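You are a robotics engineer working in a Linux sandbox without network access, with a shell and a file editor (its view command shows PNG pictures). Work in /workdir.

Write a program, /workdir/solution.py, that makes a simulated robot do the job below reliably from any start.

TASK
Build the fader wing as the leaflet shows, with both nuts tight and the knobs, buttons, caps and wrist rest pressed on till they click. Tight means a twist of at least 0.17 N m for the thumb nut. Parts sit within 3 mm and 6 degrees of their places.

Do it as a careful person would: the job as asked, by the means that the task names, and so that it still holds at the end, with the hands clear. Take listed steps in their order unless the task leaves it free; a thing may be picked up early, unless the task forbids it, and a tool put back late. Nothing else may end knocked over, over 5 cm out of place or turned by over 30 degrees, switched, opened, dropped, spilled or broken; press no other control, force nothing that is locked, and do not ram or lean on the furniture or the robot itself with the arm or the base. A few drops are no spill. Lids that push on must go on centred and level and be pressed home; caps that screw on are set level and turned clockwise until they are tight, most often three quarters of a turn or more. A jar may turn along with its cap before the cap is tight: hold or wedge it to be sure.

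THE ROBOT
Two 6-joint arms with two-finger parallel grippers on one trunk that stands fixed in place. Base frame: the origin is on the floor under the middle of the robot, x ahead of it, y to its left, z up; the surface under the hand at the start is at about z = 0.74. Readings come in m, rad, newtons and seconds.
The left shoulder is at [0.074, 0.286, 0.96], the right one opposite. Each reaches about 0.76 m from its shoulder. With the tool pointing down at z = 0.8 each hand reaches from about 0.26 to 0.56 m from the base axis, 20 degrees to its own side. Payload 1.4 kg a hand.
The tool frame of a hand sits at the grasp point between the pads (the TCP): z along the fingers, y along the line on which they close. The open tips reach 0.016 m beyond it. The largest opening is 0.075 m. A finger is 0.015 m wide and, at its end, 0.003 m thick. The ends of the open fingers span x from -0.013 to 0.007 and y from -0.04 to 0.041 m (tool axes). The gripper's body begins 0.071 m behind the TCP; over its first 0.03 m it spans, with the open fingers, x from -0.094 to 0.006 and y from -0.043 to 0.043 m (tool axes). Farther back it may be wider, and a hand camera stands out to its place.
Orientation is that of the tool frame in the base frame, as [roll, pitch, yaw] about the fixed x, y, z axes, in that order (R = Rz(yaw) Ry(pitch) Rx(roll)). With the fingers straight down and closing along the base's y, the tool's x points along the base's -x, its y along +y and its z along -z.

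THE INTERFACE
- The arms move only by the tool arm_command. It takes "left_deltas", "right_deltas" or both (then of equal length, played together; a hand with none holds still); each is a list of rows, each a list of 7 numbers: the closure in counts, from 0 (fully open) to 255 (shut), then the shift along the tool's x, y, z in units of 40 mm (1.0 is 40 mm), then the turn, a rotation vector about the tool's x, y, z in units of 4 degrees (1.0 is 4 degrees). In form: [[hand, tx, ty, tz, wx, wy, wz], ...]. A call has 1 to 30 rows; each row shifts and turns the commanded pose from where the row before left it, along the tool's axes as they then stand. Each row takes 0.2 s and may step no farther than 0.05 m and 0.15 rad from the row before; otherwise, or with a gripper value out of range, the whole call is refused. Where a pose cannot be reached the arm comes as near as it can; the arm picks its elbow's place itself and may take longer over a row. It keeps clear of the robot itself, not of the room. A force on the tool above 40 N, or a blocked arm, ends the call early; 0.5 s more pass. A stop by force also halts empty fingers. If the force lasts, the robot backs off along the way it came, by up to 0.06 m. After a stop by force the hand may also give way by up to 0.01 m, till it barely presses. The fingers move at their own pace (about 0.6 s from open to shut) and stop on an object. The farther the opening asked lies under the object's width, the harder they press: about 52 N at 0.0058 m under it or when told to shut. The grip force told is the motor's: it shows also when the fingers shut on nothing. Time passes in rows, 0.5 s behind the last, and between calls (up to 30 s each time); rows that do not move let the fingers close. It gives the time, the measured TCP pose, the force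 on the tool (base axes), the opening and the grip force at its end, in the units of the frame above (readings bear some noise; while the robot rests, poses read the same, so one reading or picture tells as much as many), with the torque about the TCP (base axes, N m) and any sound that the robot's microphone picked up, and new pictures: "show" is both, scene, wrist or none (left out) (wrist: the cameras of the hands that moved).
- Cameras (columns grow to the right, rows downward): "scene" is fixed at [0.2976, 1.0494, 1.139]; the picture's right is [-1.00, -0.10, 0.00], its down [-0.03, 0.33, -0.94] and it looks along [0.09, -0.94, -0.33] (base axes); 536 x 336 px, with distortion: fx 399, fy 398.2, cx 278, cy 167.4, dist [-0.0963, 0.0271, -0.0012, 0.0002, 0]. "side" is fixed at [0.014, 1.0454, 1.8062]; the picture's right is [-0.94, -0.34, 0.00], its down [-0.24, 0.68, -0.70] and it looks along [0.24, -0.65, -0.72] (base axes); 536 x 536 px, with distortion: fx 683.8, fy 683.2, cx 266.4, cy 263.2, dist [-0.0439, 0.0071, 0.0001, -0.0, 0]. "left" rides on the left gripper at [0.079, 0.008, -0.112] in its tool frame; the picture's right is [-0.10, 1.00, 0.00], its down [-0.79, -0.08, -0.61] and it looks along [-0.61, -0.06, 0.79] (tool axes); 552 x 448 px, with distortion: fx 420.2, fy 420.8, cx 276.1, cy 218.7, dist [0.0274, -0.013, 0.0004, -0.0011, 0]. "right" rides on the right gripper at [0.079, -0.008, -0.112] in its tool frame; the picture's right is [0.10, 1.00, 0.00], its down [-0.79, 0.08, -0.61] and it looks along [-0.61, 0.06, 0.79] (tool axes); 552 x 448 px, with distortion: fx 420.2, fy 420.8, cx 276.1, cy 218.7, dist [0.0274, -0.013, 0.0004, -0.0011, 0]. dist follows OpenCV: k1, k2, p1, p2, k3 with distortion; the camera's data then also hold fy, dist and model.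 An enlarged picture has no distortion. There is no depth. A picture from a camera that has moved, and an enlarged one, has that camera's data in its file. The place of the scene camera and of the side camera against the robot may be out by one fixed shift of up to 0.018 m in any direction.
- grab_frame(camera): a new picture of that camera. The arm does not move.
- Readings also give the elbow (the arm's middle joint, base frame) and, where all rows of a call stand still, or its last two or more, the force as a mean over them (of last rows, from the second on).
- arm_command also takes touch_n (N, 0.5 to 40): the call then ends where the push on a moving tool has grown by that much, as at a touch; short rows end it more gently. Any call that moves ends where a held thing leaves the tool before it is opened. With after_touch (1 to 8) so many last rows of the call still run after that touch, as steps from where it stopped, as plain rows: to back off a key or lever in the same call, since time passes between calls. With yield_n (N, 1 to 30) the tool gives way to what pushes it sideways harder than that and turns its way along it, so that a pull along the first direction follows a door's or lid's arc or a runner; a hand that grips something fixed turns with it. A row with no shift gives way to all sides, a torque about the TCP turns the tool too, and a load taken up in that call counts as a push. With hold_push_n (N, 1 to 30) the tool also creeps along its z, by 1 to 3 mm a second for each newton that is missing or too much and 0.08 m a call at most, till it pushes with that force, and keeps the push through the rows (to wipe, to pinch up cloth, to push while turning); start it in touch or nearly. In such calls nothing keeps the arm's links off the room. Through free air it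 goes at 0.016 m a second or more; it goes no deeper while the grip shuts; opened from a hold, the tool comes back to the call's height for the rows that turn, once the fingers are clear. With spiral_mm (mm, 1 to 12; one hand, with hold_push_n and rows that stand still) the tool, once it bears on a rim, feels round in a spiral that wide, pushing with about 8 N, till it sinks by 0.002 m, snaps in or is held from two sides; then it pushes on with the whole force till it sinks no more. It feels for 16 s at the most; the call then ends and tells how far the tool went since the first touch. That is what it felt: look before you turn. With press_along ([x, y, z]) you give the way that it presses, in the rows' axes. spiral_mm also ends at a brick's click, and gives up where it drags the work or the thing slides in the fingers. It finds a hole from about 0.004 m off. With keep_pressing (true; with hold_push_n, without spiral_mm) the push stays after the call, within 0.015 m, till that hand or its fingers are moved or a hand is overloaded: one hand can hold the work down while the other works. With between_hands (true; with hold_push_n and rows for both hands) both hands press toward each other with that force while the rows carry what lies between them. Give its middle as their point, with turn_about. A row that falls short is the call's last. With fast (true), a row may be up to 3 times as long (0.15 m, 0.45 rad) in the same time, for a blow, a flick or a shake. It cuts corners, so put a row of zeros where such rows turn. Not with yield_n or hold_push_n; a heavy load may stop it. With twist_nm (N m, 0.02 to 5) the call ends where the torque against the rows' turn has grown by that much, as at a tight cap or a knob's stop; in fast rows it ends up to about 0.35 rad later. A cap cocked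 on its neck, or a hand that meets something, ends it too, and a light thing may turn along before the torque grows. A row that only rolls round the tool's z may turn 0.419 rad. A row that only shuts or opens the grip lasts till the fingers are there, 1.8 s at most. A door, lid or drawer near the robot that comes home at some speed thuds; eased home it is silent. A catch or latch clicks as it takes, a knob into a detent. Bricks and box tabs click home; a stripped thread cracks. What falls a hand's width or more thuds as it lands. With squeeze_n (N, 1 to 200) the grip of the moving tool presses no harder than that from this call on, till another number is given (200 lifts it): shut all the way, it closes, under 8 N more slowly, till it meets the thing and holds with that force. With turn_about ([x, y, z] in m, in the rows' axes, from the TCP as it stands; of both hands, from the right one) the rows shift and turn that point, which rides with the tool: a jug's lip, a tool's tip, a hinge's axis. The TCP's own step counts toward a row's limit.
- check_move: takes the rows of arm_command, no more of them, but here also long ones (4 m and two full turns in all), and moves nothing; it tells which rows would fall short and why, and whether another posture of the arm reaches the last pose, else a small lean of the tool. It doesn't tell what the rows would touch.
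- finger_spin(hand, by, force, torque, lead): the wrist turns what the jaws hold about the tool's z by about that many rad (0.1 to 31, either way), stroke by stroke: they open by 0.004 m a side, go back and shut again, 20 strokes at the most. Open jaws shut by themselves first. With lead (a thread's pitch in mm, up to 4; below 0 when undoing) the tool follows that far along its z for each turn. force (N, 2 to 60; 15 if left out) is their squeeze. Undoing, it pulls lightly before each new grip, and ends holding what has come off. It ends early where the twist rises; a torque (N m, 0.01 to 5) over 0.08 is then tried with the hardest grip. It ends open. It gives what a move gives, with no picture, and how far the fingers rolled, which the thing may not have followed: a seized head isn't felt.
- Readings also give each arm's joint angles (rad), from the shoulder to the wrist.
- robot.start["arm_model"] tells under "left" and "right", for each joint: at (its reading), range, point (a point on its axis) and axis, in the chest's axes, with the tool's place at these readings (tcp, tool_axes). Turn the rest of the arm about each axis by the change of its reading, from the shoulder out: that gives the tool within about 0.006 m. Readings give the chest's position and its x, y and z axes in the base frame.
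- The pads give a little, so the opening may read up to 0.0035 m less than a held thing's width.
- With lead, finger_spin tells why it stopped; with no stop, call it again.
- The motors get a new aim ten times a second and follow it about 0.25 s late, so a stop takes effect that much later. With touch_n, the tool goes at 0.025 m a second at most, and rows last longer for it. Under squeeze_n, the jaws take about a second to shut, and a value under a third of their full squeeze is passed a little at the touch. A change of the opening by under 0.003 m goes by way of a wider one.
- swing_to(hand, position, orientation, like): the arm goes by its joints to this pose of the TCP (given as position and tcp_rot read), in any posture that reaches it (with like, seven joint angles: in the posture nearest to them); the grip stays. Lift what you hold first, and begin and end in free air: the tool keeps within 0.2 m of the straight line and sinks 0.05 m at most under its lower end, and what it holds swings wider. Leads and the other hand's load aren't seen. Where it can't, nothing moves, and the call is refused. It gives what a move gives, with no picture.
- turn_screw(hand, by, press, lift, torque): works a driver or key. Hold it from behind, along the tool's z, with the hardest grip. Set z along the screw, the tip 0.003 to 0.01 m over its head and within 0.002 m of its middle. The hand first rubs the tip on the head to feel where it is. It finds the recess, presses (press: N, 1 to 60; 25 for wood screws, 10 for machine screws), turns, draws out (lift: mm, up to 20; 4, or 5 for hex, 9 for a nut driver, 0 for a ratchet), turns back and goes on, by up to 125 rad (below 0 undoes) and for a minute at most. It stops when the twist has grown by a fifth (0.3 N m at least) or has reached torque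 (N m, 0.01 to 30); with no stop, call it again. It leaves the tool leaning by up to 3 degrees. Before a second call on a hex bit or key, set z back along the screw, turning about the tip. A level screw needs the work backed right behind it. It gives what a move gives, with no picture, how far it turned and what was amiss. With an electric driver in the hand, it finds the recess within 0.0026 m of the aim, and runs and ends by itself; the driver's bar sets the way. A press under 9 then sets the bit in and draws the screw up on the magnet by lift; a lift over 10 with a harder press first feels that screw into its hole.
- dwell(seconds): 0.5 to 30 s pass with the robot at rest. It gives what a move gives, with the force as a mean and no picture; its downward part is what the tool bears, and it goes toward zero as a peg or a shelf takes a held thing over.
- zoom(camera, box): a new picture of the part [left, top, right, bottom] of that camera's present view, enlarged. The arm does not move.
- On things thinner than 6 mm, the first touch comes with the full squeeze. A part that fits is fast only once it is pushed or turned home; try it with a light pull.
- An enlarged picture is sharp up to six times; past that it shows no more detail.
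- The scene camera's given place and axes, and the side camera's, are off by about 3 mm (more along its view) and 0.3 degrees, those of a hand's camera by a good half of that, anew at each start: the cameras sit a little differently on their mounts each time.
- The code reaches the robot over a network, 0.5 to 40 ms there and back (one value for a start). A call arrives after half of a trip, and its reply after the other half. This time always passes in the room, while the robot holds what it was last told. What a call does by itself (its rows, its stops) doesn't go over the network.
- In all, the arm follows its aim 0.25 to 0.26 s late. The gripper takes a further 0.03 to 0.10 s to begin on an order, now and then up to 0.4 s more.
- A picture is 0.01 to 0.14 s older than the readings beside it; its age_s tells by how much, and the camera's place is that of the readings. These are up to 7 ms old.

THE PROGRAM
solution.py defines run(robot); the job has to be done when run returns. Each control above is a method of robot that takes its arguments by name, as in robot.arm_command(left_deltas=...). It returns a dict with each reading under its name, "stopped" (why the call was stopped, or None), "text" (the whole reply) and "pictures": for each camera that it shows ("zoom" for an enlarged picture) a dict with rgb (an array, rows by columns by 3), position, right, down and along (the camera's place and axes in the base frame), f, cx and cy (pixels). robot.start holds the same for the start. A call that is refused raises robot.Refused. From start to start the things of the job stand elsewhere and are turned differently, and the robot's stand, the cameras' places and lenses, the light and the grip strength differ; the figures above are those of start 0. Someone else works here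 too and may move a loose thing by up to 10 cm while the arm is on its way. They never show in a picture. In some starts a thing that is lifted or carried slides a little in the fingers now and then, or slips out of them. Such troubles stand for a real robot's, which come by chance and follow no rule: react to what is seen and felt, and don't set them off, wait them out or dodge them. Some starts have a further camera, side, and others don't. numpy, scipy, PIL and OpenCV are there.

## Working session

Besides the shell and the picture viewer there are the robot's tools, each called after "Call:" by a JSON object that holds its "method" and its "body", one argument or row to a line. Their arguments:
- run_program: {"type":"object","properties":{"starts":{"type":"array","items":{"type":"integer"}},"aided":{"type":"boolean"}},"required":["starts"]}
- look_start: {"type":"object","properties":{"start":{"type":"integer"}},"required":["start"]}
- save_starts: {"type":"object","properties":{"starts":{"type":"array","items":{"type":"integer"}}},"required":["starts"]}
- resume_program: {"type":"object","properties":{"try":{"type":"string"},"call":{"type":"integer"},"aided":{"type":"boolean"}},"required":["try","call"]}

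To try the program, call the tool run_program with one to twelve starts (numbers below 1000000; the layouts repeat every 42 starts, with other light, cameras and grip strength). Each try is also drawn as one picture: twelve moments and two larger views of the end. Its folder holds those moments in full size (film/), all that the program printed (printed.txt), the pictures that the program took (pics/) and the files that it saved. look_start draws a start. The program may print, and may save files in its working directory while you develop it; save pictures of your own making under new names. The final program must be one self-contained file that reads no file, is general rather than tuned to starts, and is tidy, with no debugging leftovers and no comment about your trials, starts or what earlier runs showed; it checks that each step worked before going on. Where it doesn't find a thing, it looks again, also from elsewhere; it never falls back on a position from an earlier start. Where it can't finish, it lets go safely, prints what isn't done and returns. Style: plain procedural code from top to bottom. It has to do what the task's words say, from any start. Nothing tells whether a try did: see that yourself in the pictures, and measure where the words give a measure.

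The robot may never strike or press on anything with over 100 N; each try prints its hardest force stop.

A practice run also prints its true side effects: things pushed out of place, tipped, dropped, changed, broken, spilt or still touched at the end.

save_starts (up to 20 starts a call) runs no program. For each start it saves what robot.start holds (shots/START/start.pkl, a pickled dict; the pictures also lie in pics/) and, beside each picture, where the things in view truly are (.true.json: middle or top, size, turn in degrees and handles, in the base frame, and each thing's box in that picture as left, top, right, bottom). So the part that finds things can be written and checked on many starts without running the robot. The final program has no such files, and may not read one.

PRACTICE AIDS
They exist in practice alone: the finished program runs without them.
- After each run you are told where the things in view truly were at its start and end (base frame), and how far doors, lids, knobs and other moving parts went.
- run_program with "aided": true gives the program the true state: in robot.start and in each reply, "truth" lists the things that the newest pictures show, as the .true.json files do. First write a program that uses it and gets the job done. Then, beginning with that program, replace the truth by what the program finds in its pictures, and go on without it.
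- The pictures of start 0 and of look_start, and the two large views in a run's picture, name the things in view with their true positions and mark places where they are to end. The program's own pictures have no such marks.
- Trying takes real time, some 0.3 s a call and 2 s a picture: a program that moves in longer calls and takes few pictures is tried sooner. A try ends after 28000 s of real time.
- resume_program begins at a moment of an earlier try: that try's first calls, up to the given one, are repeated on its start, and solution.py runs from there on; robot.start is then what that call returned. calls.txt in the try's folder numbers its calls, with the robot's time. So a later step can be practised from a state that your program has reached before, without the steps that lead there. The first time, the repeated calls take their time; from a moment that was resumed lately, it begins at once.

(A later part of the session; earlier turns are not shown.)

```bash
cd /workdir && cat src/f_find.py
```

```text
# ---------------------------------------------------------------- the parts

# turns: how many times a part looks the same in a full turn. hue: its colour, in degrees.
# lies: how it may be tipped, in degrees about its x and y. grips: a point, the width there and the way of closing.
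# mouth: how high above its seat it meets what guides it, in mm. topple: how far from upright it may be let go.
KINDS = {
    "fader": {"shape": FADER, "turns": 1, "hue": 48, "span": 0.13, "lies": [(0, 0), (90, 0), (-90, 0)],
              "grips": [((-5, 0, 14), 15.4, Y), ((-15.2, 0, 33), 7, X), ((5, 0, 10.7), 21.5, Z)], "sure": 0.72, "mouth": 5.5, "topple": 20, "weight": 0.8},
    "plate": {"shape": PLATE, "turns": 1, "hue": None, "span": 0.3, "lies": [(0, 0)],
              "grips": [((12, 0, 11), 20, X)], "sure": 0.8, "mouth": 19.5, "topple": 0, "lean": 9, "weight": 4.5},
    "nut": {"shape": NUT, "turns": 24, "hue": None, "span": 0.05, "lies": [(0, 0), (35, 0), (90, 0), (180, 0)],
            "grips": [((0, 0, 11.5), 22, Y), ((0, 0, 8.5), 17, Z)], "sure": 0.7, "mouth": 17, "topple": 22, "lean": 5, "short": 8},
    "button": {"shape": BUTTON, "turns": 4, "hue": 171, "span": 0.05, "lies": [(0, 0), (45, 0), (90, 0)],
               "grips": [((0, 0, 7.5), 16, Y), ((0, 0, 6.5), 13, Z)], "sure": 0.7, "mouth": 6.5, "topple": 28},
    **{colour + " knob": {"shape": KNOB, "turns": 24, "hue": hue, "span": 0.05, "lies": [(0, 0), (35, 0), (90, 0), (180, 0)],
                          "grips": [((0, 0, 10.5), 15.8, Y), ((0, 0, 9.5), 19, Z)], "sure": 0.7, "mouth": 11.8, "topple": 24}
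       for colour, hue in (("red", 2), ("yellow", 46), ("green", 127), ("blue", 222))},
    "cap": {"shape": CAP, "turns": 2, "hue": None, "span": 0.05, "lies": [(0, 0), (45, 0), (0, 25), (90, 0), (0, 90)],
            "grips": [((0, 0, 8), 13, Y), ((0, 0, 8), 24, X), ((0, 0, 7), 14, Z)], "sure": 0.88, "mouth": 11, "topple": 25},
    "wrist rest": {"shape": REST, "turns": 2, "hue": None, "span": 0.3, "lies": [(0, 0), (0, 22), (0, 90)],
                   "grips": [((0, 0, 16), 26, X), ((7, 0, 10.5), 21, Z)], "sure": 0.85, "mouth": 12.3, "topple": 36, "lean": 9, "short": 4, "weight": 0.8},
}
BOXES = ("button", "cap", "wrist rest")
SEATS = [*(("fader", (-30.6, y, 10.7)) for y in CHANNELS), ("plate", (15, 0, 32.5)),
         ("nut", (-20, 90, 35)), ("nut", (-20, -90, 35)), *(("button", (63, y, 36.5)) for y in CHANNELS),
         *((colour + " knob", (99, y, 36.5)) for colour, y in zip(("red", "yellow", "green", "blue"), CHANNELS)),
         *(("cap", (-45.8, y, 36.5)) for y in CHANNELS), ("wrist rest", (-111.2, 0, 20.3))]
MAP_CORNER, MAP_SIZE = np.array([0.0, -0.8]), np.array([900, 1700])


def middle_of(shape, frame=np.eye(4)):
    return carry(frame, (shape["corners"].min(0) + shape["corners"].max(0)) / 2)


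def surface_points(shape, frame):
    return carry(frame, np.vstack([shape["corners"], shape["ends"].mean(1)]))


def fixed_things(world):
    return [(CHASSIS["solids"], world["chassis"]),
            *((KINDS[kind]["shape"]["solids"], world["chassis"] @ seat) for kind, seat in world["fitted"])]


def loose_things(world, but=None):
    return [(KINDS[part["kind"]]["shape"]["solids"], part["pose"]) for part in world["parts"] if part is not but]


def height_map(world, things=()):
    """For each square millimetre of the bench, how high the things on it reach."""
    heights = np.full(MAP_SIZE[::-1], TABLE, np.float32)
    things = [(ROBOT_STAND, pose()), (BENCH, world["bench"]), *fixed_things(world), *things]
    solids = [carry(frame, solid * MM) for solids, frame in things for solid in solids]
    for solid in sorted(solids, key=lambda solid: solid[:, 2].max()):
        cells = np.rint((solid[:, :2] - MAP_CORNER) / MM).astype(np.int32)
        cv2.fillConvexPoly(heights, cv2.convexHull(cells), float(solid[:, 2].max()))
    return heights


def map_at(heights, points):
    cells = np.clip(np.rint((points[..., :2] - MAP_CORNER) / MM), 0, MAP_SIZE - 1).astype(int)
    return heights[cells[..., 1], cells[..., 0]]


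def clearance(heights, points):
    return (points[:, 2] - map_at(heights, points)).min()


def map_ground(world):
    world["ground"] = cv2.erode(height_map(world), np.ones((7, 7)))


def on_chassis(world, point):
    return (np.abs(carry(inv(world["chassis"]), point)[:2]) < [0.125, 0.119]).all()


def parts_of(world, kind):
    return [part for part in world["parts"] if part["kind"] == kind]


def strike_off(world, part):
    world["parts"] = [other for other in world["parts"] if other is not part]


def still_needed(world, kind):
    return sum(name == kind for name, _ in SEATS[len(world["fitted"]):])


def sought(world, kind):
    """Whether a part of this kind is missing from the list, or is on it with doubts."""
    return sum(part["score"] > KINDS[kind]["sure"] for part in parts_of(world, kind)) < still_needed(world, kind)


# ---------------------------------------------------------------- finding the parts

def stand(world, view, shape, frame):
    """Slides a shape along the line of sight until it rests on what lies beneath it."""
    for _ in range(2):
        sight = middle_of(shape, frame) - view["camera"][:3, 3]
        frame = shifted(frame, -sight / min(sight[2], -0.02) * clearance(world["ground"], surface_points(shape, frame)))
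    return frame


def mark_evidence(view, shape, frame):
    samples, ways = outline(view, shape, frame, among=shape["drawn"])
    if len(samples) < 6 or abs(unit(view["camera"][:3, 3] - middle_of(shape, frame)) @ frame[:3, 2]) < 0.3:
        return 0.0
    reach = max(2, 0.5 * MM * view["f"] / norm(frame[:3, 3] - view["camera"][:3, 3]))
    return np.mean(find_edges(view, carry(frame, samples), ways @ frame[:3, :3].T, reach)[2] > 0.4) - 0.4


def refit(world, view, kind, guess, reach):
    """Fits a part that rests on the bench, lying flat unless it clearly leans. Gives its pose and a score."""
    shape = KINDS[kind]["shape"]
    free = track(view, shape, guess, reach, (0.01, 0.01, 0.003, 0.3, 0.3, 0.3))[0]
    free, score = track(view, shape, stand(world, view, shape, free), reach / 3, (0.005, 0.005, 0.001, 0.2, 0.2, 0.2))
    if KINDS[kind]["turns"] > 4:
        free = free @ pose(turn(Z * (heading(free[2]) - np.pi / 2)))
    axis = np.abs(free[2, :3]).argmax()
    lean = np.cross(free[:3, axis] * np.sign(free[2, axis]), Z)
    beneath = map_at(world["ground"], carry(free, shape["corners"])[:, None] + post(0, 0, 7, [0]) * MM)
    fits = [(free, score - (0.06 if np.ptp(beneath) > 0.003 else 0.2))]
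    if norm(lean) < 0.3:
        flat = stand(world, view, shape, turned(free, unit(lean) * np.arcsin(norm(lean)), middle_of(shape, free)))
        fits.append(track(view, shape, flat, reach / 3, (0.005, 0.005, 0.001, 0.002, 0.002, 0.2)))
    frame, score = max(fits, key=lambda fit: fit[1])
    mask = silhouette(view, shape["solids"], frame)
    if kind in BOXES:
        flipped = turned(frame, frame[:3, 0] * np.pi, middle_of(shape, frame))
        if mark_evidence(view, shape, flipped) > mark_evidence(view, shape, frame) + 0.1:
            frame = flipped
        marked = max(mark_evidence(view, shape, frame), 0)
        score += 0.25 * marked * (kind == "cap") - 0.3 * max(0.8 - weakest_side(view, shape, frame), 0)
        score -= 3 * max(printed_share(view, mask, frame) - 0.03 - 0.2 * marked, 0)
    return frame, (score + 0.05 * (frame[2, 2] > 0.99)) * coloured_as(view, kind, mask)


def weakest_side(view, shape, frame):
    """The least share of a box's outline that is found along any one of its sides."""
    samples, ways = outline(view, shape, frame, 1000, ~shape["drawn"])
    if len(samples) < 12:
        return 0.0
    found = find_edges(view, carry(frame, samples), ways @ frame[:3, :3].T, 2)[2] > 0
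    sides = np.c_[samples < shape["corners"].min(0) + 2 * MM, samples > shape["corners"].max(0) - 2 * MM].T
    return min([1, *(found[side].mean() for side in sides if side.sum() > 7)])


def printed_share(view, mask, frame):
    """The share of the masked pixels that lie in thin dark strokes, as on a label."""
    size = int(2.5 * MM * view["f"] / norm(frame[:3, 3] - view["camera"][:3, 3])) + 2
    level = cv2.GaussianBlur(view["rgb"][..., 2], (0, 0), 1)
    strokes = cv2.morphologyEx(level, cv2.MORPH_BLACKHAT, np.ones((size, size))) > 0.15 * level + 15
    return np.sum(strokes & cv2.erode(np.uint8(mask), np.ones((size, size)))) / (mask.sum() + 1)


def hue_share(view, mask, hue):
    """The share of the masked pixels that have this hue."""
    if "hsv" not in view:
        view["hsv"] = cv2.cvtColor(view["rgb"].astype(np.float32), cv2.COLOR_RGB2HSV)
    hues, strength, _ = view["hsv"][mask & ~view["covered"]].T
    return np.sum((np.abs((hues - hue + 180) % 360 - 180) < 24) & (strength > (0.45 if hue < 90 else 0.25))) / (len(hues) + 1)


def coloured_as(view, kind, mask):
    if KINDS[kind]["hue"] is not None:
        return hue_share(view, mask, KINDS[kind]["hue"]) > (-1 if kind == "fader" else 0.4)
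    if kind == "wrist rest":
        return mask.any() and np.median(view["rgb"][mask]) < 0.6 * np.percentile(view["rgb"], 85)
    if kind == "cap" and np.sum(view["rgb"][mask] @ [1, 0, -1]) < 0:
        return False
    return max(hue_share(view, mask, hue) for hue in (2, 46, 127, 171, 222)) < 0.6


def landmark(kind):
    """The point by which a part is found: its middle, or a fader's motor."""
    return np.array([45.6, 0, 12]) * MM if kind == "fader" else middle_of(KINDS[kind]["shape"])


def recognise(world, view, kind, point, yaws=None):
    """Tries the ways in which a part may lie with its landmark at a point. Gives a pose and a score."""
    shape, turns, span = (KINDS[kind][key] for key in ("shape", "turns", "span"))
    fits = []
    for lie in KINDS[kind]["lies"]:
        every = np.radians(np.arange(0, 360 / (turns if sum(lie) % 180 == 0 else 1), 4 if span > 0.1 else 15))
        rotations = [turn(Z * yaw) @ turn(np.radians([*lie, 0])) for yaw in (every if yaws is None else yaws)]
        guesses = [stand(world, view, shape, pose(rotation, point - rotation @ landmark(kind))) for rotation in rotations]
        fits += [refit(world, view, kind, facing_out(world, kind, guess), 0.0015 + span / 80)
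                 for guess in slide(view, shape, guesses, 0.04 if span > 0.2 else 0.009)[:3]]
    return max(fits, key=lambda fit: fit[1])


def facing_out(world, kind, frame):
    """A box on its side is taken to point away from the board, as one that toppled off it does, till it shows otherwise."""
    place = carry(inv(world["bench"]), frame[:3, 3]) * [1, 1, 0]
    outward = world["bench"][:3, :3] @ (place - np.clip(place, [-0.13, -0.37, 0], [0.13, 0.37, 0]))
    if kind in BOXES and frame[2, 2] < 0.3 and frame[:3, 2] @ outward < 0:
        return turned(frame, frame[:3, 0] * np.pi, middle_of(KINDS[kind]["shape"], frame))
    return frame


def from_above(world, view):
    """A view redrawn as seen from above: the picture, its points and which of them show open bench."""
    steps = np.arange(-250, 251) * MM
    points = on_level(view, view["centre"] - [0, 60], BOARD + 0.004) + np.stack(np.meshgrid(steps, steps, 0), -1)[:, :, 0]
    pixels = project(view, points).astype(np.float32)
    shown = cv2.remap(np.uint8(~view["covered"]), pixels, None, cv2.INTER_NEAREST)
    shown &= (map_at(world["ground"], points) < BOARD + 0.038) & (points[..., 0] > world["bench"][0, 3] - 0.215)
    return cv2.remap(view["rgb"], pixels, None, cv2.INTER_LINEAR), points, cv2.erode(shown, np.ones((5, 5)))


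def closed_outlines(world, view, least):
    """The points that have edges all around them, as a small part has, the clearest first."""
    picture, points, shown = from_above(world, view)
    maps, total = edge_maps(picture), 0
    for k in range(16):
        ends = np.rint(16 + np.outer([5, 15], turn(Z * k * np.pi / 8)[:2, 0])).astype(int)
        total += np.log(np.clip(cv2.dilate(maps[k % 8] * shown, cv2.line(np.zeros((33, 33), np.uint8), *ends, 1)), 0.02, 0.4))
    score = cv2.GaussianBlur(np.exp(total / 16), (0, 0), 2) * shown
    peaks = (score == cv2.dilate(score, np.ones((15, 15)))) & (score > least)
    return points[peaks][np.argsort(-score[peaks])]


def bars(world, view):
    """The middle and the heading of each long dark bar."""
    picture, points, shown = from_above(world, view)
    level = np.log(cv2.medianBlur(picture.max(2), 5) + np.float32(25))
    darker = cv2.morphologyEx(np.where(shown, level, level[shown > 0].max(initial=0)), cv2.MORPH_BLACKHAT, np.ones((45, 45)))
    found = []
    for least in (0.25, 0.5):
        mask = cv2.morphologyEx(np.uint8(darker > least) & shown, cv2.MORPH_OPEN, np.ones((11, 11)))
        for contour in cv2.findContours(mask, cv2.RETR_EXTERNAL, cv2.CHAIN_APPROX_SIMPLE)[0]:
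            (column, row), sides, angle = cv2.minAreaRect(contour)
            if 90 < max(sides) < 240 and min(sides) < 48:
                found.append((points[int(row), int(column)], (angle + 90 * (sides[0] > sides[1])) * DEGREE))
    return found


def explained(world, view, thorough):
    """The pixels that show known things. A thorough search also looks on the chassis."""
    things = [(solids, frame) for solids, frame in fixed_things(world)
              if not thorough or np.ptp(solids[0][:, 0]) < 200] + loose_things(world)
    mask = sum((silhouette(view, *thing) for thing in things), np.zeros(view["covered"].shape, np.uint8))
    return cv2.dilate(mask, np.ones((7, 7))) > 0


def disc(view, point, radius):
    return silhouette(view, [lathe([(radius, 0)], sides=12)], pose(position=point))


def enter_part(world, view, kind, frame, score):
    """Lists a part that fits well and is in full view. Gives the places that deserve another look."""
    shape = KINDS[kind]["shape"]
    frame = stand(world, view, shape, frame)
    middle = middle_of(shape, frame)
    shown = in_view(view, carry(frame, np.vstack([shape["solids"][0], *shape["marks"]]) * MM)).mean()
    note("  fit", kind, float(score), float(shown), middle * 1000, "tilt", int(np.degrees(np.arccos(np.clip(frame[2, 2], -1, 1)))), level=1 if score > 0.6 else 2)
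    others = [middle_of(KINDS[part["kind"]]["shape"], part["pose"]) for part in world["parts"]]
    least = KINDS[kind]["sure"] if on_chassis(world, middle) else 0.58
    if score < least or middle[0] < world["bench"][0, 3] - 0.21 or any(norm(other - middle) < 0.011 for other in others):
        return []
    if shown < (0.5 if norm(project(view, middle) - view["centre"] + [0, 70]) < 50 else 0.85):
        return [middle] * bool(score > KINDS[kind]["sure"] - 0.1)
    world["parts"].append({"kind": kind, "pose": frame, "score": score})
    keep("part", name=kind, pose=frame, view=view["n"], score=score)  #dev
    if len(parts_of(world, kind)) > still_needed(world, kind):
        strike_off(world, min(parts_of(world, kind), key=lambda part: part["score"]))
    return []


def examine(world, arm, view, kinds, thorough):
    """Lists the missing parts of these kinds that a view shows. Gives the places that deserve another look."""
    def wanted(kind):
        return kind in kinds and sought(world, kind)

    def new(point):
        return not explained(world, view, thorough)[disc(view, point, 2)].any()

    doubts = []
    if wanted("plate"):
        beside = {**view, "covered": view["covered"] | explained(world, view, thorough)}
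        found = search_view(beside, PLATE, np.arange(-180, 180, 5) if thorough else np.arange(-15, 16, 5))[0]
        doubts += enter_part(world, view, "plate", *refit(world, view, "plate", found, 0.003))
    for point, yaw in bars(world, view):
        if wanted("wrist rest") and new(point):
            found = recognise(world, view, "wrist rest", point, yaw + np.radians([-2, 0, 2, 178, 180, 182]))
            doubts += enter_part(world, view, "wrist rest", *found)
    points = closed_outlines(world, view, 0.12 if thorough else 0.18)
    for point in points:
        if wanted("fader") and hue_share(view, disc(view, point, 11), KINDS["fader"]["hue"]) > 0.02 and new(point):
            found, score = recognise(world, view, "fader", point)
            if score > 0.55:
                close = look(arm, middle_of(FADER, found), 0.14)
                doubts += enter_part(world, close, "fader", *recognise(world, close, "fader", point))
    for point in points:
        middle = disc(view, point, 6)
        likely = [kind for kind in KINDS if wanted(kind) and KINDS[kind]["span"] < 0.1 and coloured_as(view, kind, middle)]
        if likely and new(point) and not view["covered"][middle].any():
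            close = look(arm, point, 0.05)
            fits = [(kind, *recognise(world, close, kind, point)) for kind in likely]
            doubts += enter_part(world, close, *max(fits, key=lambda fit: fit[2]))
    return doubts


def survey(world, kinds, start, thorough):
    """Looks over the bench, outward from a starting point, until no part of these kinds is missing."""
    unseen = carry(world["bench"], block(range(-190, 280, 10), range(-600, 480, 10), [0]) * MM)
    unseen = unseen[map_at(world["ground"], unseen) < BOARD + (0.038 if thorough else 0.001)]
    doubts, visited = [], [Z]
    while (len(unseen) or doubts) and any(sought(world, kind) for kind in kinds):
        if doubts:
            point = doubts.pop()
            if norm(visited - point, axis=1).min() < 0.02:
                continue
        else:
            point = unseen[norm(unseen - start, axis=1).argmin()]
            around = unseen[norm(unseen - point, axis=1) < (0.11 if thorough else 0.17)]
            point = around[norm(around - around.mean(0), axis=1).argmin()]
        visited.append(point)
        unseen = unseen[norm(unseen - point, axis=1) > 0.035]
        arm = take_arm(world, "left" if point[1] > 0 else "right")
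        tool = overlook(arm, point, [0.26, 0.3, 0.22, 0.35] if thorough else [0.33, 0.29, 0.37, 0.25])
        if tool is not None:
            arm["closure"] = 0
            travel(arm, tool, BOARD + 0.13)
            view = look(arm)
            note("survey", arm["side"], point * 1000, len(unseen))
            doubts += examine(world, arm, view, kinds, thorough)
            seen = np.all([in_view(view, unseen + corner) for corner in post(0, 0, 13, [8]) * MM], axis=0)
            unseen = unseen[~seen | (unit(view["camera"][:3, 3] - unseen)[:, 2] < 0.7)]
```

```bash
cd /workdir && sed -n 168,222p src/h_work.py && cat src/g_grasp.py
```

```text
    glide(arm, shifted(tool, way_up(tool) * 0.02), shifted(tool, way_up(tool) * 0.02 + Z * 0.02))


def set_aside(world, move, hold):
    """Sets the held part down at a free place on the board, from which it is easier to take, or else where it was."""
    arm, shape, obstacles = move["arm"], KINDS[hold["kind"]]["shape"], obstacle_map(world)
    DEV["tag"] = "held " + hold["kind"]  #dev
    if still_held(arm, hold):
        sight_held(arm, hold)
    goals = board_goals(world, arm, {"kind": hold["kind"], "pose": tool_pose(arm) @ hold["pose"]}, obstacles)
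    cost, gap, goal = best_goal(arm, obstacles, {"tool": inv(hold["pose"]), "width": arm["width"]}, goals)
    if cost == np.inf:
        gap, goal = 0.002, move["tool"] @ hold["pose"]
        goal = shifted(goal, -Z * min(clearance(world["ground"], surface_points(shape, goal)), 0))
    note("aside", float(cost), goal[:3, 3] * 1000, "tilt", int(np.degrees(np.arccos(np.clip(goal[2, 2], -1, 1)))))
    travel(arm, shifted(goal @ inv(hold["pose"]), Z * 0.02), CARRYING, obstacles)
    if still_held(arm, hold):
        sight_held(arm, hold)
        tool = goal @ inv(hold["pose"])
        tool = shifted(tool, Z * max(0, MM - clearance(obstacles, hand_at(tool, arm["width"] + 2 * gap))))
        glide(arm, tool, step=0.004)
        line_up(arm, pose(), tool, (5 * MM, 0.8 * MM, 0.2))
        axis = np.abs(goal[2, :3]).argmax()
        goal = turned(goal, swing_between(goal[:3, axis] * np.sign(goal[2, axis]), Z), goal[:3, 3])
        goal = shifted(goal, -Z * clearance(world["ground"], surface_points(shape, goal)))
        world["parts"].append({"kind": hold["kind"], "pose": goal, "score": 1.5})
    let_go(arm, gap)


# ---------------------------------------------------------------- fitting a part

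def assembly_shape(world):
    """The chassis with all that is fitted to it."""
    pieces = [(CHASSIS, pose()), *((KINDS[kind]["shape"], seat) for kind, seat in world["fitted"])]
    return make_shape(*([carry(seat, item * MM) / MM for shape, seat in pieces for item in shape[key]]
                        for key in ("solids", "marks")))


def sight_chassis(world, arm, kind, frame):
    """Corrects the chassis's place and the hand's height from a view around a part. Gives that view, or None."""
    for span, reach in ((max(KINDS[kind]["span"], 0.11), 0), (1, 0.03)):
        view = look(arm, frame[:3, 3], span)
        mask = cv2.dilate(np.uint8(silhouette(view, KINDS[kind]["shape"]["solids"], frame)), np.ones((7, 7))) > 0
        beside, guesses = {**view, "covered": view["covered"] | mask}, [world["chassis"]]
        if reach:
            guesses = [world["chassis"] @ pose(turn(Z * yaw), shift) for yaw in np.arange(-3, 3.1, 0.5) * reach
                       for shift in block(*[(-reach / 2, 0, reach / 2)] * 2, [0])]
            guesses = [track(beside, world["assembly"], guess, 0.01, (0.02, 0.02, 0.02, 0.2, 0.2, 0.1), 1500)[0]
                       for guess in slide(beside, world["assembly"], guesses, reach / 2)[:4]]
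        seen, score = max((track(beside, world["assembly"], guess, 0.004, (0.004, 0.004, 0.002, 0.003, 0.003, 0.01), 2500)
                           for guess in guesses), key=lambda fit: fit[1])
        note("  chassis", float(score), np.r_[difference(world["chassis"], seen)] * 1000)
        keep("fit", name="assembly", fitted=list(world["fitted"]), pose=seen, view=view["n"], score=score)  #dev
        if score > 0.55 and seen[2, 2] > 0.999 and abs(seen[2, 3] - BOARD) < 0.008:
            world["chassis"] = flat_on_board(seen)
# ---------------------------------------------------------------- choosing how to take a part and where to set it

def obstacle_map(world, but=None):
    return cv2.dilate(height_map(world, loose_things(world, but)), np.ones((3, 3)))


@functools.cache
def grasps_for(kind):
    """The ways to hold a part: tool poses in its frame, the width between the pads and a cost."""
    turns, grasps = KINDS[kind]["turns"], []
    for number, (point, width, closing) in enumerate(KINDS[kind]["grips"]):
        steps = range(turns if point[0] else 1 if closing[2] else turns // 2)
        backs = (0, 3, 5, 7) if closing[2] else (0, 2, 4)
        for step, side, angle, back in itertools.product(steps, (1, -1), np.arange(56) * 360 / 56, backs):
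            ahead = turn(closing * angle * DEGREE) @ np.roll(closing, 1)
            axes = np.c_[np.cross(side * closing, ahead), side * closing, ahead]
            tool = pose(turn(Z * 2 * np.pi * step / turns)) @ pose(axes, (point - back * ahead) * MM - axes @ PAD)
            grasps.append({"tool": tool, "width": width * MM, "cost": 0.04 * back * min(back, 4) + 0.4 * number + 2 * (width < 10)})
    return grasps


def way_up(tool):
    """The direction nearest to straight up in which open fingers slide off what lies between them."""
    return unit(Z - tool[2, 1] * tool[:3, 1])


def effort(arm, obstacles, tool, width, gaps):
    """How awkward a pose is for the hand, infinite if it can't be taken, and the best of the gaps beside the part."""
    joints = solve_chain(inv(arm["base"]) @ tool) - arm["offsets"]
    margin = min((joints - JOINT_LOW).min(), (JOINT_HIGH - joints).min())
    if margin < 0.07 or tool[2, 2] > -0.35:
        return np.inf, 0
    cost = 1.5 * max(1.25 - joints[2], 0) + 14 * max(0.95 - joints[2], 0) ** 2 + 3 * max(0.25 - margin, 0)
    cost += 2 * (1 + tool[2, 2]) + 0.05 * joints[5] ** 2
    room, choices = clearance(obstacles, hand_at(tool, width)), [(np.inf, 0)]
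    for gap in gaps:
        if room > 0.8 * MM:
            room = min(room, clearance(obstacles, hand_at(tool, width + 2 * gap * MM)))
        spare = trunk_room(arm, tool, width + 2 * gap * MM) if room > 0.8 * MM and tool[0, 3] < 0.32 else 1
        if room > 0.8 * MM and spare > 0:
            tight = 0.3 * max(2.5 - room / MM, 0) + 0.08 * max(15 - spare / MM, 0)
            choices.append((cost + tight + 4 / gap - 4 / gaps[-1], gap * MM))
    return min(choices)


def best_goal(arm, obstacles, grasp, goals):
    """Of the poses in which a held part might be set down, each with its cost, the easiest: cost, gap and pose."""
    best = np.inf, 0, None
    for goal, extra, steepest in goals:
        tool = goal @ grasp["tool"]
        if extra < best[0] and -tool[2, 2] > np.cos(steepest * DEGREE):
            cost, gap = effort(arm, obstacles, tool, grasp["width"], (2.5, 4.5))
            if cost + extra < best[0]:
                best = cost + extra, gap, goal
    return best


def ways_to_take(arm, obstacles, part, skews):
    """The poses from which an arm can grip a part. A skew rolls, turns and shifts the hand off the square grip."""
    takes = []
    for grasp in grasps_for(part["kind"]):
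        square = part["pose"] @ grasp["tool"]
        if square[2, 2] > -0.5 or abs(square[2, 1]) > 0.65:
            continue
        along = unit(np.cross(square[:3, 1], Z))
        corners = carry(part["pose"], KINDS[part["kind"]]["shape"]["corners"])
        for roll, yaw, shift in skews:
            tool = shifted(turned(square, roll * along + yaw * Z, carry(square, PAD)), shift * MM * along)
            width = grasp["width"] + 0.015 * (abs(roll) + abs(yaw))
            if KINDS[part["kind"]]["span"] < 0.1:
                width = np.ptp(corners @ tool[:3, 1])
            cost, gap = effort(arm, obstacles, tool, width, (2, 3.5, 6, 9))
            if cost < np.inf:
                tried = sum(norm(np.r_[difference(tool, other)] / np.repeat([0.02, 0.2], 3)) < 1 for other in arm["shunned"])
                cost += grasp["cost"] + 5 * abs(roll) + 3.5 * abs(yaw) + 0.2 * abs(shift) + 2 * abs(square[2, 1]) + 1.5 * tried
                takes.append({"cost": cost, "tool": tool, "grasp": grasp, "opening": width + 2 * gap, "narrow": gap < 0.005})
    return takes


def plan_move(world, arm, part, make_goals, skews=((0, 0, 0),), like=None):
    """The easiest way for an arm to take a part so that it can set it down at one of the goals."""
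    obstacles = obstacle_map(world, part)
    takes = ways_to_take(arm, obstacles, part, skews)
    goals = make_goals(world, arm, part, obstacles) if takes else []
    for take in takes if like is not None else ():
        take["cost"] += 0.7 * min(norm(take["tool"] - like), 1)
    best = {"cost": np.inf}
    for take in sorted(takes, key=lambda take: take["cost"])[:400]:
        if goals and take["cost"] + goals[0][1] + 0.15 < best["cost"]:
            cost, gap, goal = best_goal(arm, obstacles, take["grasp"], goals)
            if take["cost"] + cost < best["cost"]:
                best = {**take, "cost": take["cost"] + cost, "gap": gap, "goal": goal,
                        "arm": arm, "part": part, "make_goals": make_goals, "skews": skews}
    return best


def seat_goals(world, arm, part, obstacles):
    """The poses in which a part fits the next seat, each with a cost and the steepest lean of the tool."""
    kind, place = SEATS[len(world["fitted"])]
    turns, raised = KINDS[kind]["turns"], np.add(place, Z * KINDS[kind].get("short", 0)) * MM
    return [(world["chassis"] @ pose(turn(Z * 2 * np.pi * k / turns), raised), 0, KINDS[kind].get("lean", 32))
            for k in range(turns)]


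def board_goals(world, arm, part, obstacles):
    """Free places on the board where a part can be set down, upright or at least nearer to it."""
    kind, frame = KINDS[part["kind"]], part["pose"]
    points = np.vstack([kind["shape"]["corners"][::3], kind["shape"]["ends"].mean(1)[::5]]) - middle_of(kind["shape"])
    free = cv2.distanceTransform(np.uint8(np.abs(obstacles - BOARD) < 0.001), cv2.DIST_L2, 3) * MM
    spots = carry(world["bench"], block(range(-140, 141, 20), range(-380, 381, 20), [0]) * MM)
    spots = spots[map_at(free, spots) > 0.02]
    far = sum(np.abs(norm(spots[:, :2] - foot[:2], axis=1) - 0.36) for foot in (arm["foot"], *[world["left"]["foot"]] * 2))
    righting = swing_between(frame[:3, 2], Z)
    if frame[2, 2] < -0.6:
        righting = swing_between(frame[:3, int(part["kind"] != "wrist rest")], Z)
    turns = [(righting, 0)]
    if norm(righting) > 0.3:
        turns += [(righting - unit(righting) * share * kind["topple"] * DEGREE, 0.9 * share) for share in (0.5, 1)]
        turns += [(0 * Z, 4)]
    goals = []
    for (vector, extra), yaw in itertools.product(turns, np.radians(np.arange(0, 360, 20))):
        rotation = turn(Z * yaw) @ turn(vector) @ frame[:3, :3]
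        spread = points @ rotation.T
        room = map_at(free, spots[:, None] + spread).min(1)
        askew = abs(np.angle(np.exp(1j * kind["turns"] * heading(world["chassis"][:3, :3].T @ rotation[:, 0])))) / kind["turns"]
        for plenty in (0.025, 0.06):
            costs = 2 * far + 30 * np.maximum(plenty - room, 0)
            if room[costs.argmin()] > 0.008:
                position = spots[costs.argmin()] - Z * spread[:, 2].min() - rotation @ middle_of(kind["shape"])
                goals.append((pose(rotation, position), extra + 2 * far[costs.argmin()] + 0.5 * askew * (kind["span"] > 0.1), 64))
    return sorted(goals, key=lambda goal: goal[1])


def choose_move(world, kind):
    """The next move toward fitting a part: straight to its seat, else to a better place, else clearing its neighbours."""
    parts, arms = parts_of(world, kind), (world["left"], world["right"])
    moves = [plan_move(world, world["left"], part, seat_goals) for part in parts]
    if min(move["cost"] for move in moves) > 2.2:
        moves += [plan_move(world, arm, part, board_goals) for part in parts for arm in arms]
    if min(move["cost"] for move in moves) > 4:
        skews = [(0.28, 0, 0), (-0.28, 0, 0), (0, 0.7, 0), (0, -0.7, 0), *itertools.product([0], (0, 0.35, -0.35), (0, 2.5, -2.5))]
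        moves += [plan_move(world, arm, part, board_goals, skews) for part in parts for arm in arms]
    if min(move["cost"] for move in moves) == np.inf:
        near = [other for other in world["parts"] if other["kind"] not in (kind, "plate")
                and any(norm(other["pose"][:3, 3] - part["pose"][:3, 3]) < 0.08 for part in parts)]
        moves += [plan_move(world, arm, other, board_goals) for other in near for arm in arms]
    return min(moves, key=lambda move: move["cost"] + 1.5 * (move.get("make_goals") is board_goals))
```

```bash
cd /workdir && cat src/c_arm.py && cat src/d_vision.py
```

```text
# ---------------------------------------------------------------- the arms

SHOULDER, UPPER_ARM, FOREARM, WRIST = 0.02, 0.264, np.hypot(0.245, 0.06), 0.0739
FOREARM_BEND = np.arctan2(0.06, 0.245)
WRIST_TO_TCP = np.array([0.044, 0.0, 0.1663])
PAD = np.array([0.0, 0.0, 0.011])                            # where the fingertips hold a thing, from the TCP
JOINT_LOW = np.array([-2.5, -1.45, 0.42, -1.49, -1.48, -2.02])
JOINT_HIGH = np.array([2.5, 2.0, 2.9, 1.49, 1.48, 2.02])
LINK_WEIGHTS = 9.81 * np.array([0.0, 1.3, 1.0, 0.45, 0.4, 0.7])
STIFFNESS = np.array([80.0, 80.0, 80.0, 10.0, 10.0, 10.0])   # N m per rad that a motor trails its aim
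FLEX = np.array([0.0, 1.7, 1.5, 11.0, 6.0, 0.0]) * 1e-3      # rad per N m that the readings miss
PLAY = np.array([2.5, 0.9, 0.9, 1.3, 1.3, 0.8]) * 1e-3       # rad that a pulling motor runs ahead of its joint
FRICTION = np.array([5.5, 10.5, 10, 11, 13, 10]) * 1e-3      # rad of lead that keeps an unloaded joint moving
DROOP = np.array([0.0, 0.35, 0.6, 0.0, 0.0, 0.0]) * 1e-3     # rad per N m that a joint rests below its aim


def chain(joints):
    """Points on the joint axes, these axes and the tool's pose, from the arm's foot."""
    swing = turn(Z * joints[0])
    pitches = np.cumsum(joints[1:4]) - [0, FOREARM_BEND, 0]
    links = np.c_[np.sin(pitches), np.zeros(3), np.cos(pitches)] * [[UPPER_ARM], [FOREARM], [WRIST]]
    points = np.cumsum([0 * X, SHOULDER * X, *links, 0 * X], axis=0) @ swing.T
    wrist = swing @ turn(Y * pitches[2])
    axes = wrist @ turn(X * joints[4]) @ turn(Z * joints[5])
    return (points, np.array([Z, *[swing[:, 1]] * 3, wrist[:, 0], axes[:, 2]]),
            pose(axes, points[5] + axes @ WRIST_TO_TCP))


def solve_chain(tool):
    """The joint angles that give a tool pose, from the arm's foot, with the elbow up."""
    wrist = tool[:3, 3] - tool[:3, :3] @ WRIST_TO_TCP
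    swing = heading(wrist)
    axes = turn(-Z * swing) @ tool[:3, :3]
    pitch = np.arctan2(axes[0, 2], axes[2, 2]) % (2 * np.pi)
    out, up = norm(wrist[:2]) - SHOULDER - WRIST * np.sin(pitch), wrist[2] - WRIST * np.cos(pitch)
    elbow = np.arccos(np.clip((out ** 2 + up ** 2 - UPPER_ARM ** 2 - FOREARM ** 2) / (2 * UPPER_ARM * FOREARM), -1, 1))
    lean = np.arctan2(out, up) - np.arctan2(FOREARM * np.sin(elbow), UPPER_ARM + FOREARM * np.cos(elbow))
    return np.array([swing, lean, elbow + FOREARM_BEND, pitch - lean - elbow - FOREARM_BEND,
                     -np.arcsin(np.clip(axes[1, 2], -1, 1)), np.arctan2(axes[1, 0], axes[1, 1])])


def burden(joints):
    """The torque of the arm's own weight on each joint."""
    points, axes, tool = chain(joints)
    middles = np.vstack([(points[:4] + points[1:5]) / 2, points[5] + [[0, 0, 0.02], [0.015, 0, 0.08]] @ tool[:3, :3].T])
    levers = ((middles[None] - points[:, None]) * np.cross(-Z, axes)[:, None]).sum(2)
    return np.triu(levers) @ LINK_WEIGHTS


def read_pose(reply, side):
    return pose(Rotation.from_euler("xyz", reply[side + "_tcp_rot"]).as_matrix(), reply[side + "_position"])


def camera_pose(picture):
    axes = Rotation.from_matrix(np.c_[picture["right"], picture["down"], picture["along"]])
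    return pose(axes.as_matrix(), picture["position"])


def new_arm(robot, side):
    start = robot.start
    mount = inv(read_pose(start, side)) @ camera_pose(start["pictures"][side])
    foot = np.add(start["chest position"], np.multiply(start["arm_model"][side]["point"][0], [1, 1, 0]))
    arm = {"robot": robot, "side": side, "foot": foot, "lens": start["pictures"][side], "read_mount": mount,
           "mount": mount, "base": pose(position=foot), "fitted_base": pose(position=foot),
           "offsets": np.zeros(6), "sightings": [], "tcp_seen": np.zeros((0, 3)), "load": 0.0,
           "sticking": np.full((2, 6), 1.55), "closure": 0, "heard": "", "parked": False, "shunned": []}
    take_reply(arm, start)
    arm["aim"] = arm["joints"]
    return arm


def take_reply(arm, reply):
    side = arm["side"]
    arm["joints"] = solve_chain(shifted(read_pose(reply, side), -arm["foot"]))
    arm["width"] = reply[side + "_gripper_width"]
    arm["heard"] += str(reply.get("heard", ""))
    arm["reply"] = reply
    set_load(arm, arm["load"])


def set_load(arm, newtons):
    """Reckons the joints' friction, droop and bending with a weight in the hand."""
    arm["load"], torques = newtons, burden(arm["joints"])
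    carried = newtons * joint_rates(arm, true_pose(arm, arm["joints"])[:3, 3])[:, 2]
    arm["friction"] = FRICTION + 1.15e-3 * np.abs(torques - carried)
    arm["droop"] = carried / STIFFNESS - DROOP * torques
    arm["bend"] = -FLEX * carried


def lost_motion(arm):
    """How far the joints lag behind their readings by gear play and under a load."""
    return PLAY * np.tanh(2.5 * (arm["aim"] - arm["joints"] - arm["droop"]) / arm["friction"]) - arm["bend"]


def true_pose(arm, joints):
    return arm["base"] @ chain(joints + arm["offsets"] + FLEX * burden(joints))[2]


def tool_pose(arm):
    """Where the tool truly is."""
    return true_pose(arm, arm["joints"] - lost_motion(arm))


def joints_for(arm, tool):
    joints = solve_chain(inv(arm["base"]) @ tool) - arm["offsets"]
    return joints - FLEX * burden(joints)


def reach_margin(arm, tool):
    joints = joints_for(arm, tool)
    return min((joints - JOINT_LOW).min(), (JOINT_HIGH - joints).min())


def rows_through(arm, poses):
    steps = [inv(first) @ second for first, second in zip([chain(arm["aim"])[2], *poses], poses)]
    return [[arm["closure"], *np.r_[step[:3, 3] / 0.04, turn_vector(step[:3, :3]) / (4 * DEGREE)].round(9).tolist()]
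            for step in steps]


def send(arm, aims, **options):
    """Aims the motors at these joint angles in turn. Tells whether the call ran to its end."""
    aims = np.clip(aims, JOINT_LOW - 0.035, JOINT_HIGH + 0.035)
    corners = [chain(aim)[2] for aim in [arm["aim"], *aims]]
    rows = rows_through(arm, [tool for pair in zip(corners, corners[1:]) for tool in straight(*pair, 0.048, 0.145)])
    arm["aim"] = aims[-1]
    before = arm["joints"]  #dev
    for first in range(0, len(rows), 30):
        reply = arm["robot"].arm_command(**{arm["side"] + "_deltas": rows[first:first + 30]}, **options)
        take_reply(arm, reply)
        if reply["stopped"] or "out of reach" in reply["text"]:
            arm["aim"] = arm["joints"]
            renew_aim(arm, arm["joints"])
            return False
    keep("send", side=arm["side"], aims=aims, before=before, after=arm["joints"], reply={k: v for k, v in reply.items() if k.startswith(arm["side"] + "_")})  #dev
    return True


def renew_aim(arm, aim):
    """Tells the motors their aim outright: the steps from aim to aim drift, and a stop of either arm cancels them."""
    aim = np.clip(aim, JOINT_LOW - 0.035, JOINT_HIGH + 0.035)
    side, tool = arm["side"], shifted(chain(aim)[2], arm["foot"])
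    with contextlib.suppress(arm["robot"].Refused):
        take_reply(arm, arm["robot"].swing_to(hand=side, position=tool[:3, 3].tolist(),
                                              orientation=Rotation.from_matrix(tool[:3, :3]).as_euler("xyz").tolist(),
                                              like=list(arm["reply"][side + "_joint angles"])))
        arm["aim"] = aim
        note("renewed", (aim - arm["joints"]) * 1000, level=2)


def trunk_room(arm, tool, opening):
    """How far the hand is from the stand of the trunk, by the readings, which is how the robot keeps clear of it."""
    hand = hand_at(shifted(chain(joints_for(arm, tool))[2], arm["foot"]), opening)
    return hand[(hand[:, 2] < 0.865) & (np.abs(hand[:, 1]) < 0.45), 0].min(initial=1) - 0.163


def present(arm):
    return arm["joints"] - lost_motion(arm)


def at_ease(arm):
    """The aim at which no motor pulls on its joint."""
    return arm["joints"] + arm["droop"]


def drive(arm, goals, **options):
    """Takes the joints through the goals, each led by as much as its friction needs."""
    last, ways, aims = present(arm), np.zeros(6), []
    for goal in goals:
        moving = np.abs(goal - last) > 0.001
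        ways, last = np.where(moving, np.sign(goal - last), ways), np.where(moving, goal, last)
        aims.append(last - arm["bend"] + arm["droop"] + ways * arm["friction"])
    return send(arm, aims + aims[-1:] * 2, **options)


def glide(arm, *goals, step=0.008):
    """Moves the tool on straight lines through the goals."""
    legs = zip([tool_pose(arm), *goals], goals)
    return drive(arm, [joints_for(arm, tool) for leg in legs for tool in straight(*leg, step, 0.06)])


def joint_rates(arm, point):
    """For each joint, how a point that rides on the tool shifts and turns with it."""
    points, axes, _ = chain(arm["joints"] + arm["offsets"])
    return np.c_[np.cross(axes, point - carry(arm["base"], points)), axes]


def nudge(arm, change):
    """Moves joints by less than they jump when they break loose, with a short tug. Learns how hard each sticks."""
    before, ways, ease = present(arm), np.sign(change), at_ease(arm)
    cells = (ways > 0).astype(int), np.arange(6)
    send(arm, [ease + ways * arm["sticking"][cells] * arm["friction"] + 1.6 * change, ease, ease])
    short = ways * (change + before - present(arm)) / arm["friction"]
    arm["sticking"][cells] = np.clip(arm["sticking"][cells] + np.clip(short, -0.3, 0.3), 1, [3, 1.9, 3, 3, 3, 3])
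    note("nudge", change * 1000, (present(arm) - before) * 1000, arm["sticking"][cells], level=2)


def line_up(arm, held, goal, tolerance, gap=0.0):
    """Nudges a frame that rides on the tool till a dip of the shoulder by the gap would bring it to the goal.

    The tolerances are sideways, in height and in yaw. Gives the distance that is left.
    """
    sticking, misses = arm["sticking"].copy(), []
    while True:
        now = tool_pose(arm) @ held
        shift, vector = difference(now, goal)
        rates = joint_rates(arm, now[:3, 3])[:, [0, 1, 2, 5]]
        along_arc = np.eye(4) - np.outer([0, 0, 1, 0], rates[1] * [1, 1, 0, 0] / rates[1, 2])
        miss, rates = np.r_[shift, vector[2]] @ along_arc + [0, 0, gap, 0], rates @ along_arc
        note("line_up", miss * 1000, vector[:2] * 1000, level=2)
        misses.append(norm(miss[:3]))
        wrong = np.array([norm(miss[:2]), abs(miss[2]), abs(miss[3])]) > tolerance
        if not wrong.any():
            return misses[-1]
        if len(misses) > 10 or (len(misses) > 3 and min(misses[-3:]) > max(0.002, 0.75 * misses[-4])):
            arm["sticking"] = sticking
            return misses[-1]
        joints, rows = ([1, 3, 4, 5], [0, 1, 2, 3]) if wrong[1] else ([3, 4, 5], [0, 1, 3])
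        change = np.zeros(6)
        change[joints] = np.linalg.lstsq(rates[joints][:, rows].T, miss[rows], rcond=0.02)[0]
        nudge(arm, np.clip(change, -0.014, 0.014) * (np.abs(change) > [0, 0, 0, 0.0006, 0.0008, tolerance[2] / 2]))


def dip(arm, depth):
    """Lowers the hand by the shoulder alone, which keeps the other joints where they were nudged."""
    shoulder = np.eye(6)[1]
    lead = depth / -joint_rates(arm, tool_pose(arm)[:3, 3])[1, 2]
    send(arm, [at_ease(arm) + shoulder * (1.3 * arm["friction"] + lead * share) for share in (0.3, 0.6, 1, 1)])


def height_over(arm, tool):
    return (tool_pose(arm) - tool)[2, 3]


def press(arm, goal, force, sway=1.0, rows=7, pull=0 * X):
    """Presses the tool down toward a pose beneath it. A sway of 1 just shakes the wrist free of its friction."""
    goal = shifted(goal, Z * height_over(arm, goal))
    aim = joints_for(arm, goal) - arm["bend"] + arm["droop"] + arm["friction"] * [0, 1, 0, 0, 0, 0]
    aim += joint_rates(arm, carry(goal, PAD))[:, :3] @ (pull - force * Z) / STIFFNESS
    waves = np.sin(np.arange(rows)[:, None] * [1.05, 1.57, 1.57, 0.85, 1.25, 1.05] + [1.57, 0, 3.14, 0, 4.71, 0.5])
    return send(arm, [(arm["aim"] + aim) / 2, *(aim + waves * arm["friction"] * [1, 0.3, 0.3, sway, sway, sway]), aim])


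def feel_round(arm):
    """Lets the tool seek an opening beneath it, in a spiral."""
    send(arm, [arm["aim"]] * 4, hold_push_n=5, spiral_mm=7, press_along=(-tool_pose(arm)[2, :3]).tolist())
    renew_aim(arm, at_ease(arm))


def closure_for(width):
    return int(np.clip(255 * (1 - width / 0.075), 0, 255))


def set_opening(arm, width):
    arm["closure"] = closure_for(width)
    send(arm, [at_ease(arm)] * 3, squeeze_n=200)


# ---------------------------------------------------------------- fitting shapes to pictures

def project(view, points):
    seen = carry(inv(view["camera"]), points)
    return seen[..., :2] / np.maximum(seen[..., 2:], 0.005) * view["f"] + view["centre"]


def rays(view, pixels):
    flat = (np.asarray(pixels, float) - view["centre"]) / view["f"]
    return unit(np.concatenate([flat, np.ones_like(flat[..., :1])], axis=-1) @ view["camera"][:3, :3].T)


def on_level(view, pixels, height):
    """Where the sight lines through these pixels meet a level plane."""
    ray, eye = rays(view, pixels), view["camera"][:3, 3]
    return eye + ray * (height - eye[2]) / np.minimum(ray[..., 2:], -0.05)


def silhouette(view, solids, frame):
    mask = np.zeros(view["rgb"].shape[:2], np.uint8)
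    for solid in solids:
        corners = np.clip(project(view, carry(frame, solid * MM)), -3e4, 3e4)
        cv2.fillConvexPoly(mask, cv2.convexHull(corners.astype(np.int32)), 1)
    return mask > 0


def in_view(view, points, border=4):
    pixels = project(view, points)
    inside = ((pixels > border) & (pixels < np.array(view["rgb"].shape[1::-1]) - border - 1)).all(1)
    columns, rows = (pixels * inside[:, None]).astype(int).T
    return inside & ~view["covered"][rows, columns]


def look(arm, point=None, span=None):
    """A picture from the arm's camera: its whole view, or enlarged to show span metres around a point."""
    lens = arm["lens"]
    size = np.array(lens["rgb"].shape[1::-1])
    middle, half = size / 2, size / 2
    if point is not None:
        seen = carry(inv(tool_pose(arm) @ arm["mount"]), point)
        half = half * np.clip(lens["f"] * span / seen[2] / size[1], 1 / 6, 1)
        middle = np.clip(seen[:2] / seen[2] * lens["f"] + [lens["cx"], lens["cy"]], half, size - half)
    corners = np.clip(np.r_[middle - half, middle + half], 0, np.r_[size, size])
    picture = arm["robot"].zoom(camera=arm["side"], box=corners.tolist())["pictures"]["zoom"]
    joints = solve_chain(shifted(camera_pose(picture) @ inv(arm["read_mount"]), -arm["foot"])) - lost_motion(arm)
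    tool = true_pose(arm, joints)
    view = {"rgb": picture["rgb"], "f": picture["f"], "centre": np.array([picture["cx"], picture["cy"]]),
            "joints": joints, "tool": tool, "camera": tool @ arm["mount"]}
    view["covered"] = silhouette(view, finger_solids(arm["width"] / MM - 0.5), tool)
    keep_view(arm, view)  #dev
    return view


def hidden(shape, eye, points):
    """Which of these points the shape's own solids hide from the eye."""
    normals = shape["planes"][:, :3].T
    slope = unit(eye - points).astype(np.float32) @ normals
    slope[np.abs(slope) < 1e-7] = 1e-7
    meet = -(points.astype(np.float32) @ normals + shape["planes"][:, 3] + 0.05 * MM) / slope
    enter = np.maximum.reduceat(np.where(slope < 0, meet, 0), shape["first_planes"], axis=1)
    leave = np.minimum.reduceat(np.where(slope > 0, meet, 9), shape["first_planes"], axis=1)
    return (np.maximum(enter, 0.4 * MM) < leave).any(1)


def outline(view, shape, frame, count=300, among=True):
    """Points on the edges that a shape shows in a view, and the edges' directions, in the shape's frame."""
    eye = carry(inv(frame), view["camera"][:3, 3])
    facing = ((eye - shape["ends"][:, :1]) * shape["sides"]).sum(2) > 0
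    edges = np.flatnonzero(((facing[:, 0] != facing[:, 1]) | (facing[:, 0] & shape["sharp"])) & among)
    starts, ends = shape["ends"][edges].transpose(1, 0, 2)
    lengths = norm(unit(starts - eye) - unit(ends - eye), axis=1) * view["f"] + 1e-9
    along = np.cumsum(lengths)
    marks = np.arange(0.5, lengths.sum(), 3.0)
    edge = np.searchsorted(along, marks)
    ways = (starts - ends)[edge]
    points = ends[edge] + ways * ((along[edge] - marks) / lengths[edge])[:, None]
    chosen = np.flatnonzero(in_view(view, carry(frame, points)))
    chosen = chosen[::len(chosen) // count + 1]
    chosen = chosen[~hidden(shape, eye, points[chosen])]
    view["dev_edge"] = (edges[edge][chosen], ((along[edge] - marks) / lengths[edge])[chosen])  #dev
    return points[chosen], unit(ways[chosen])


def vivid(image, blur):
    """A smoothed picture with stronger colours, so that shadows count for less."""
    fine, coarse = (cv2.GaussianBlur(image.astype(np.float32), (0, 0), sigma) for sigma in (blur, 1.6 * blur))
    return np.maximum(fine + 1.5 * (coarse - coarse.mean(2, keepdims=True)), 0)


def find_edges(view, points, ways, reach):
    """Looks across each expected edge: the way across, the pixels to the edge found and its weight."""
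    if "smooth" not in view:
        view["smooth"] = vivid(view["rgb"], 0.7)
    pixels = project(view, points)
    along = unit(project(view, points + 0.1 * MM * ways) - pixels)
    across = along[:, ::-1] * [1, -1]
    steps = np.arange(-reach - 1.5, reach + 1.6, 0.5)
    spots = pixels[:, None] + steps[:, None] * across[:, None]
    profile = sum(cv2.remap(view["smooth"], (spots + aside * along[:, None]).astype(np.float32), None,
                            cv2.INTER_LINEAR, borderMode=cv2.BORDER_REPLICATE) for aside in (-1.5, 0, 1.5)) / 3
    contrast = norm(profile[:, 4:] - profile[:, :-4], axis=2) / (profile.mean((1, 2)) + 25)[:, None]
    peaks = (contrast[:, 1:-1] >= contrast[:, 2:]) & (contrast[:, 1:-1] > np.maximum(contrast[:, :-2], 0.06))
    best = (peaks * np.sqrt(contrast[:, 1:-1]) * np.exp(-(steps[3:-3] / reach) ** 2)).argmax(1)
    rows = np.arange(len(best))
    before, top, after = (contrast[rows, best + k] for k in range(3))
    weights = peaks[rows, best] * np.minimum(top / 0.25, 1)
    gaps = steps[best + 3] + 0.25 * (before - after) / (before - 2 * top + after - 1e-9)
    return across, np.where(weights > 0, gaps, 0), weights


def pixel_rates(view, points, across):
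    """How many pixels each point moves across its edge for a metre of shift."""
    seen = carry(inv(view["camera"]), points)
    rates = np.c_[across, -(across * seen[:, :2]).sum(1) / seen[:, 2]] * (view["f"] / seen[:, 2:])
    return rates @ view["camera"][:3, :3].T


def track(view, shape, guess, reach, slack=(0.02, 0.02, 0.02, 0.1, 0.1, 0.1), count=300):
    """Moves a shape until its edges lie on the picture's, from up to reach metres off.

    slack tells how far the guess may be out, along and about the base axes.
    Gives the pose and the share of the edges that were found there.
    """
    frame = guess
    pixels = np.clip(reach * view["f"] / norm(guess[:3, 3] - view["camera"][:3, 3]), 3, 40)
    for stage, width in enumerate(np.r_[np.geomspace(pixels, 2.5, int(3 * np.log(pixels / 2.5)) + 2), 2.5]):
        if stage % 2 == 0:
            samples, ways = outline(view, shape, frame, count)
        if len(samples) < 12:
            return guess, 0.0
        points = carry(frame, samples)
        across, gaps, weights = find_edges(view, points, ways @ frame[:3, :3].T, width)
        rates = pixel_rates(view, points, across)
        rates = np.c_[rates, np.cross(points - frame[:3, 3], rates)]
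        hold, drift, step = (width / np.array(slack)) ** 2, np.r_[difference(guess, frame)], np.zeros(6)
        for share in (1, 0.6, 0.35, 0.25):
            trust = weights / (1 + ((gaps - rates @ step) / (width * share)) ** 2) ** 2
            step = np.linalg.solve(rates.T * trust @ rates + np.diag(hold), rates.T @ (trust * gaps) - hold * drift)
        frame = shifted(turned(frame, step[3:], frame[:3, 3]), step[:3])
    return frame, np.mean((weights > 0) & (np.abs(gaps - rates @ step) < 1.2))


def edge_maps(image):
    """For eight directions, how strongly each pixel lies on an edge across that direction."""
    level = np.log(vivid(image, 0.5) + 25)
    right, down = cv2.Sobel(level, -1, 1, 0) / 4, cv2.Sobel(level, -1, 0, 1) / 4
    slopes = [norm(right * np.cos(angle) + down * np.sin(angle), axis=2) for angle in np.arange(8) * np.pi / 8]
    return [cv2.GaussianBlur(np.clip((slopes[k] - slopes[k - 4]) / 0.3, -0.3, 1).astype(np.float32), (0, 0), 1)
            for k in range(8)]


def slide(view, shape, guesses, reach):
    """Slides each guess over the picture, as a turn of the camera would. Gives the matches, the best first."""
    density = view["f"] / norm(guesses[0][:3, 3] - view["camera"][:3, 3])
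    scale = min(0.5, 1.3 / MM / density)
    radius = int(reach * density * scale) + 1
    small = cv2.resize(view["rgb"], None, fx=scale, fy=scale, interpolation=cv2.INTER_AREA)
    maps = [np.pad(layer, (radius, radius + 1)) for layer in edge_maps(small)]
    matches = []
    for guess in guesses:
        samples, ways = outline(view, shape, guess, 600 if len(shape["marks"]) > 2 else 100)
        pixels = project(view, carry(guess, samples))
        along = project(view, carry(guess, samples + 0.1 * MM * ways)) - pixels
        layers = np.round(np.arctan2(-along[:, 0], along[:, 1]) / np.pi * 8).astype(int) % 8
        votes = np.zeros((2 * radius + 1,) * 2, np.float32)
        for (column, row), layer in zip((pixels * scale).astype(int), layers):
            votes += maps[layer][row:row + len(votes), column:column + len(votes)]
        down, right = (np.array(np.unravel_index(votes.argmax(), votes.shape)) - radius) / scale / view["f"]
        matches.append((votes.max() / (len(samples) + 20),
                        turned(guess, view["camera"][:3, :3] @ [-down, right, 0], view["camera"][:3, 3])))
    return [frame for _, frame in sorted(matches, key=lambda match: -match[0])]
```

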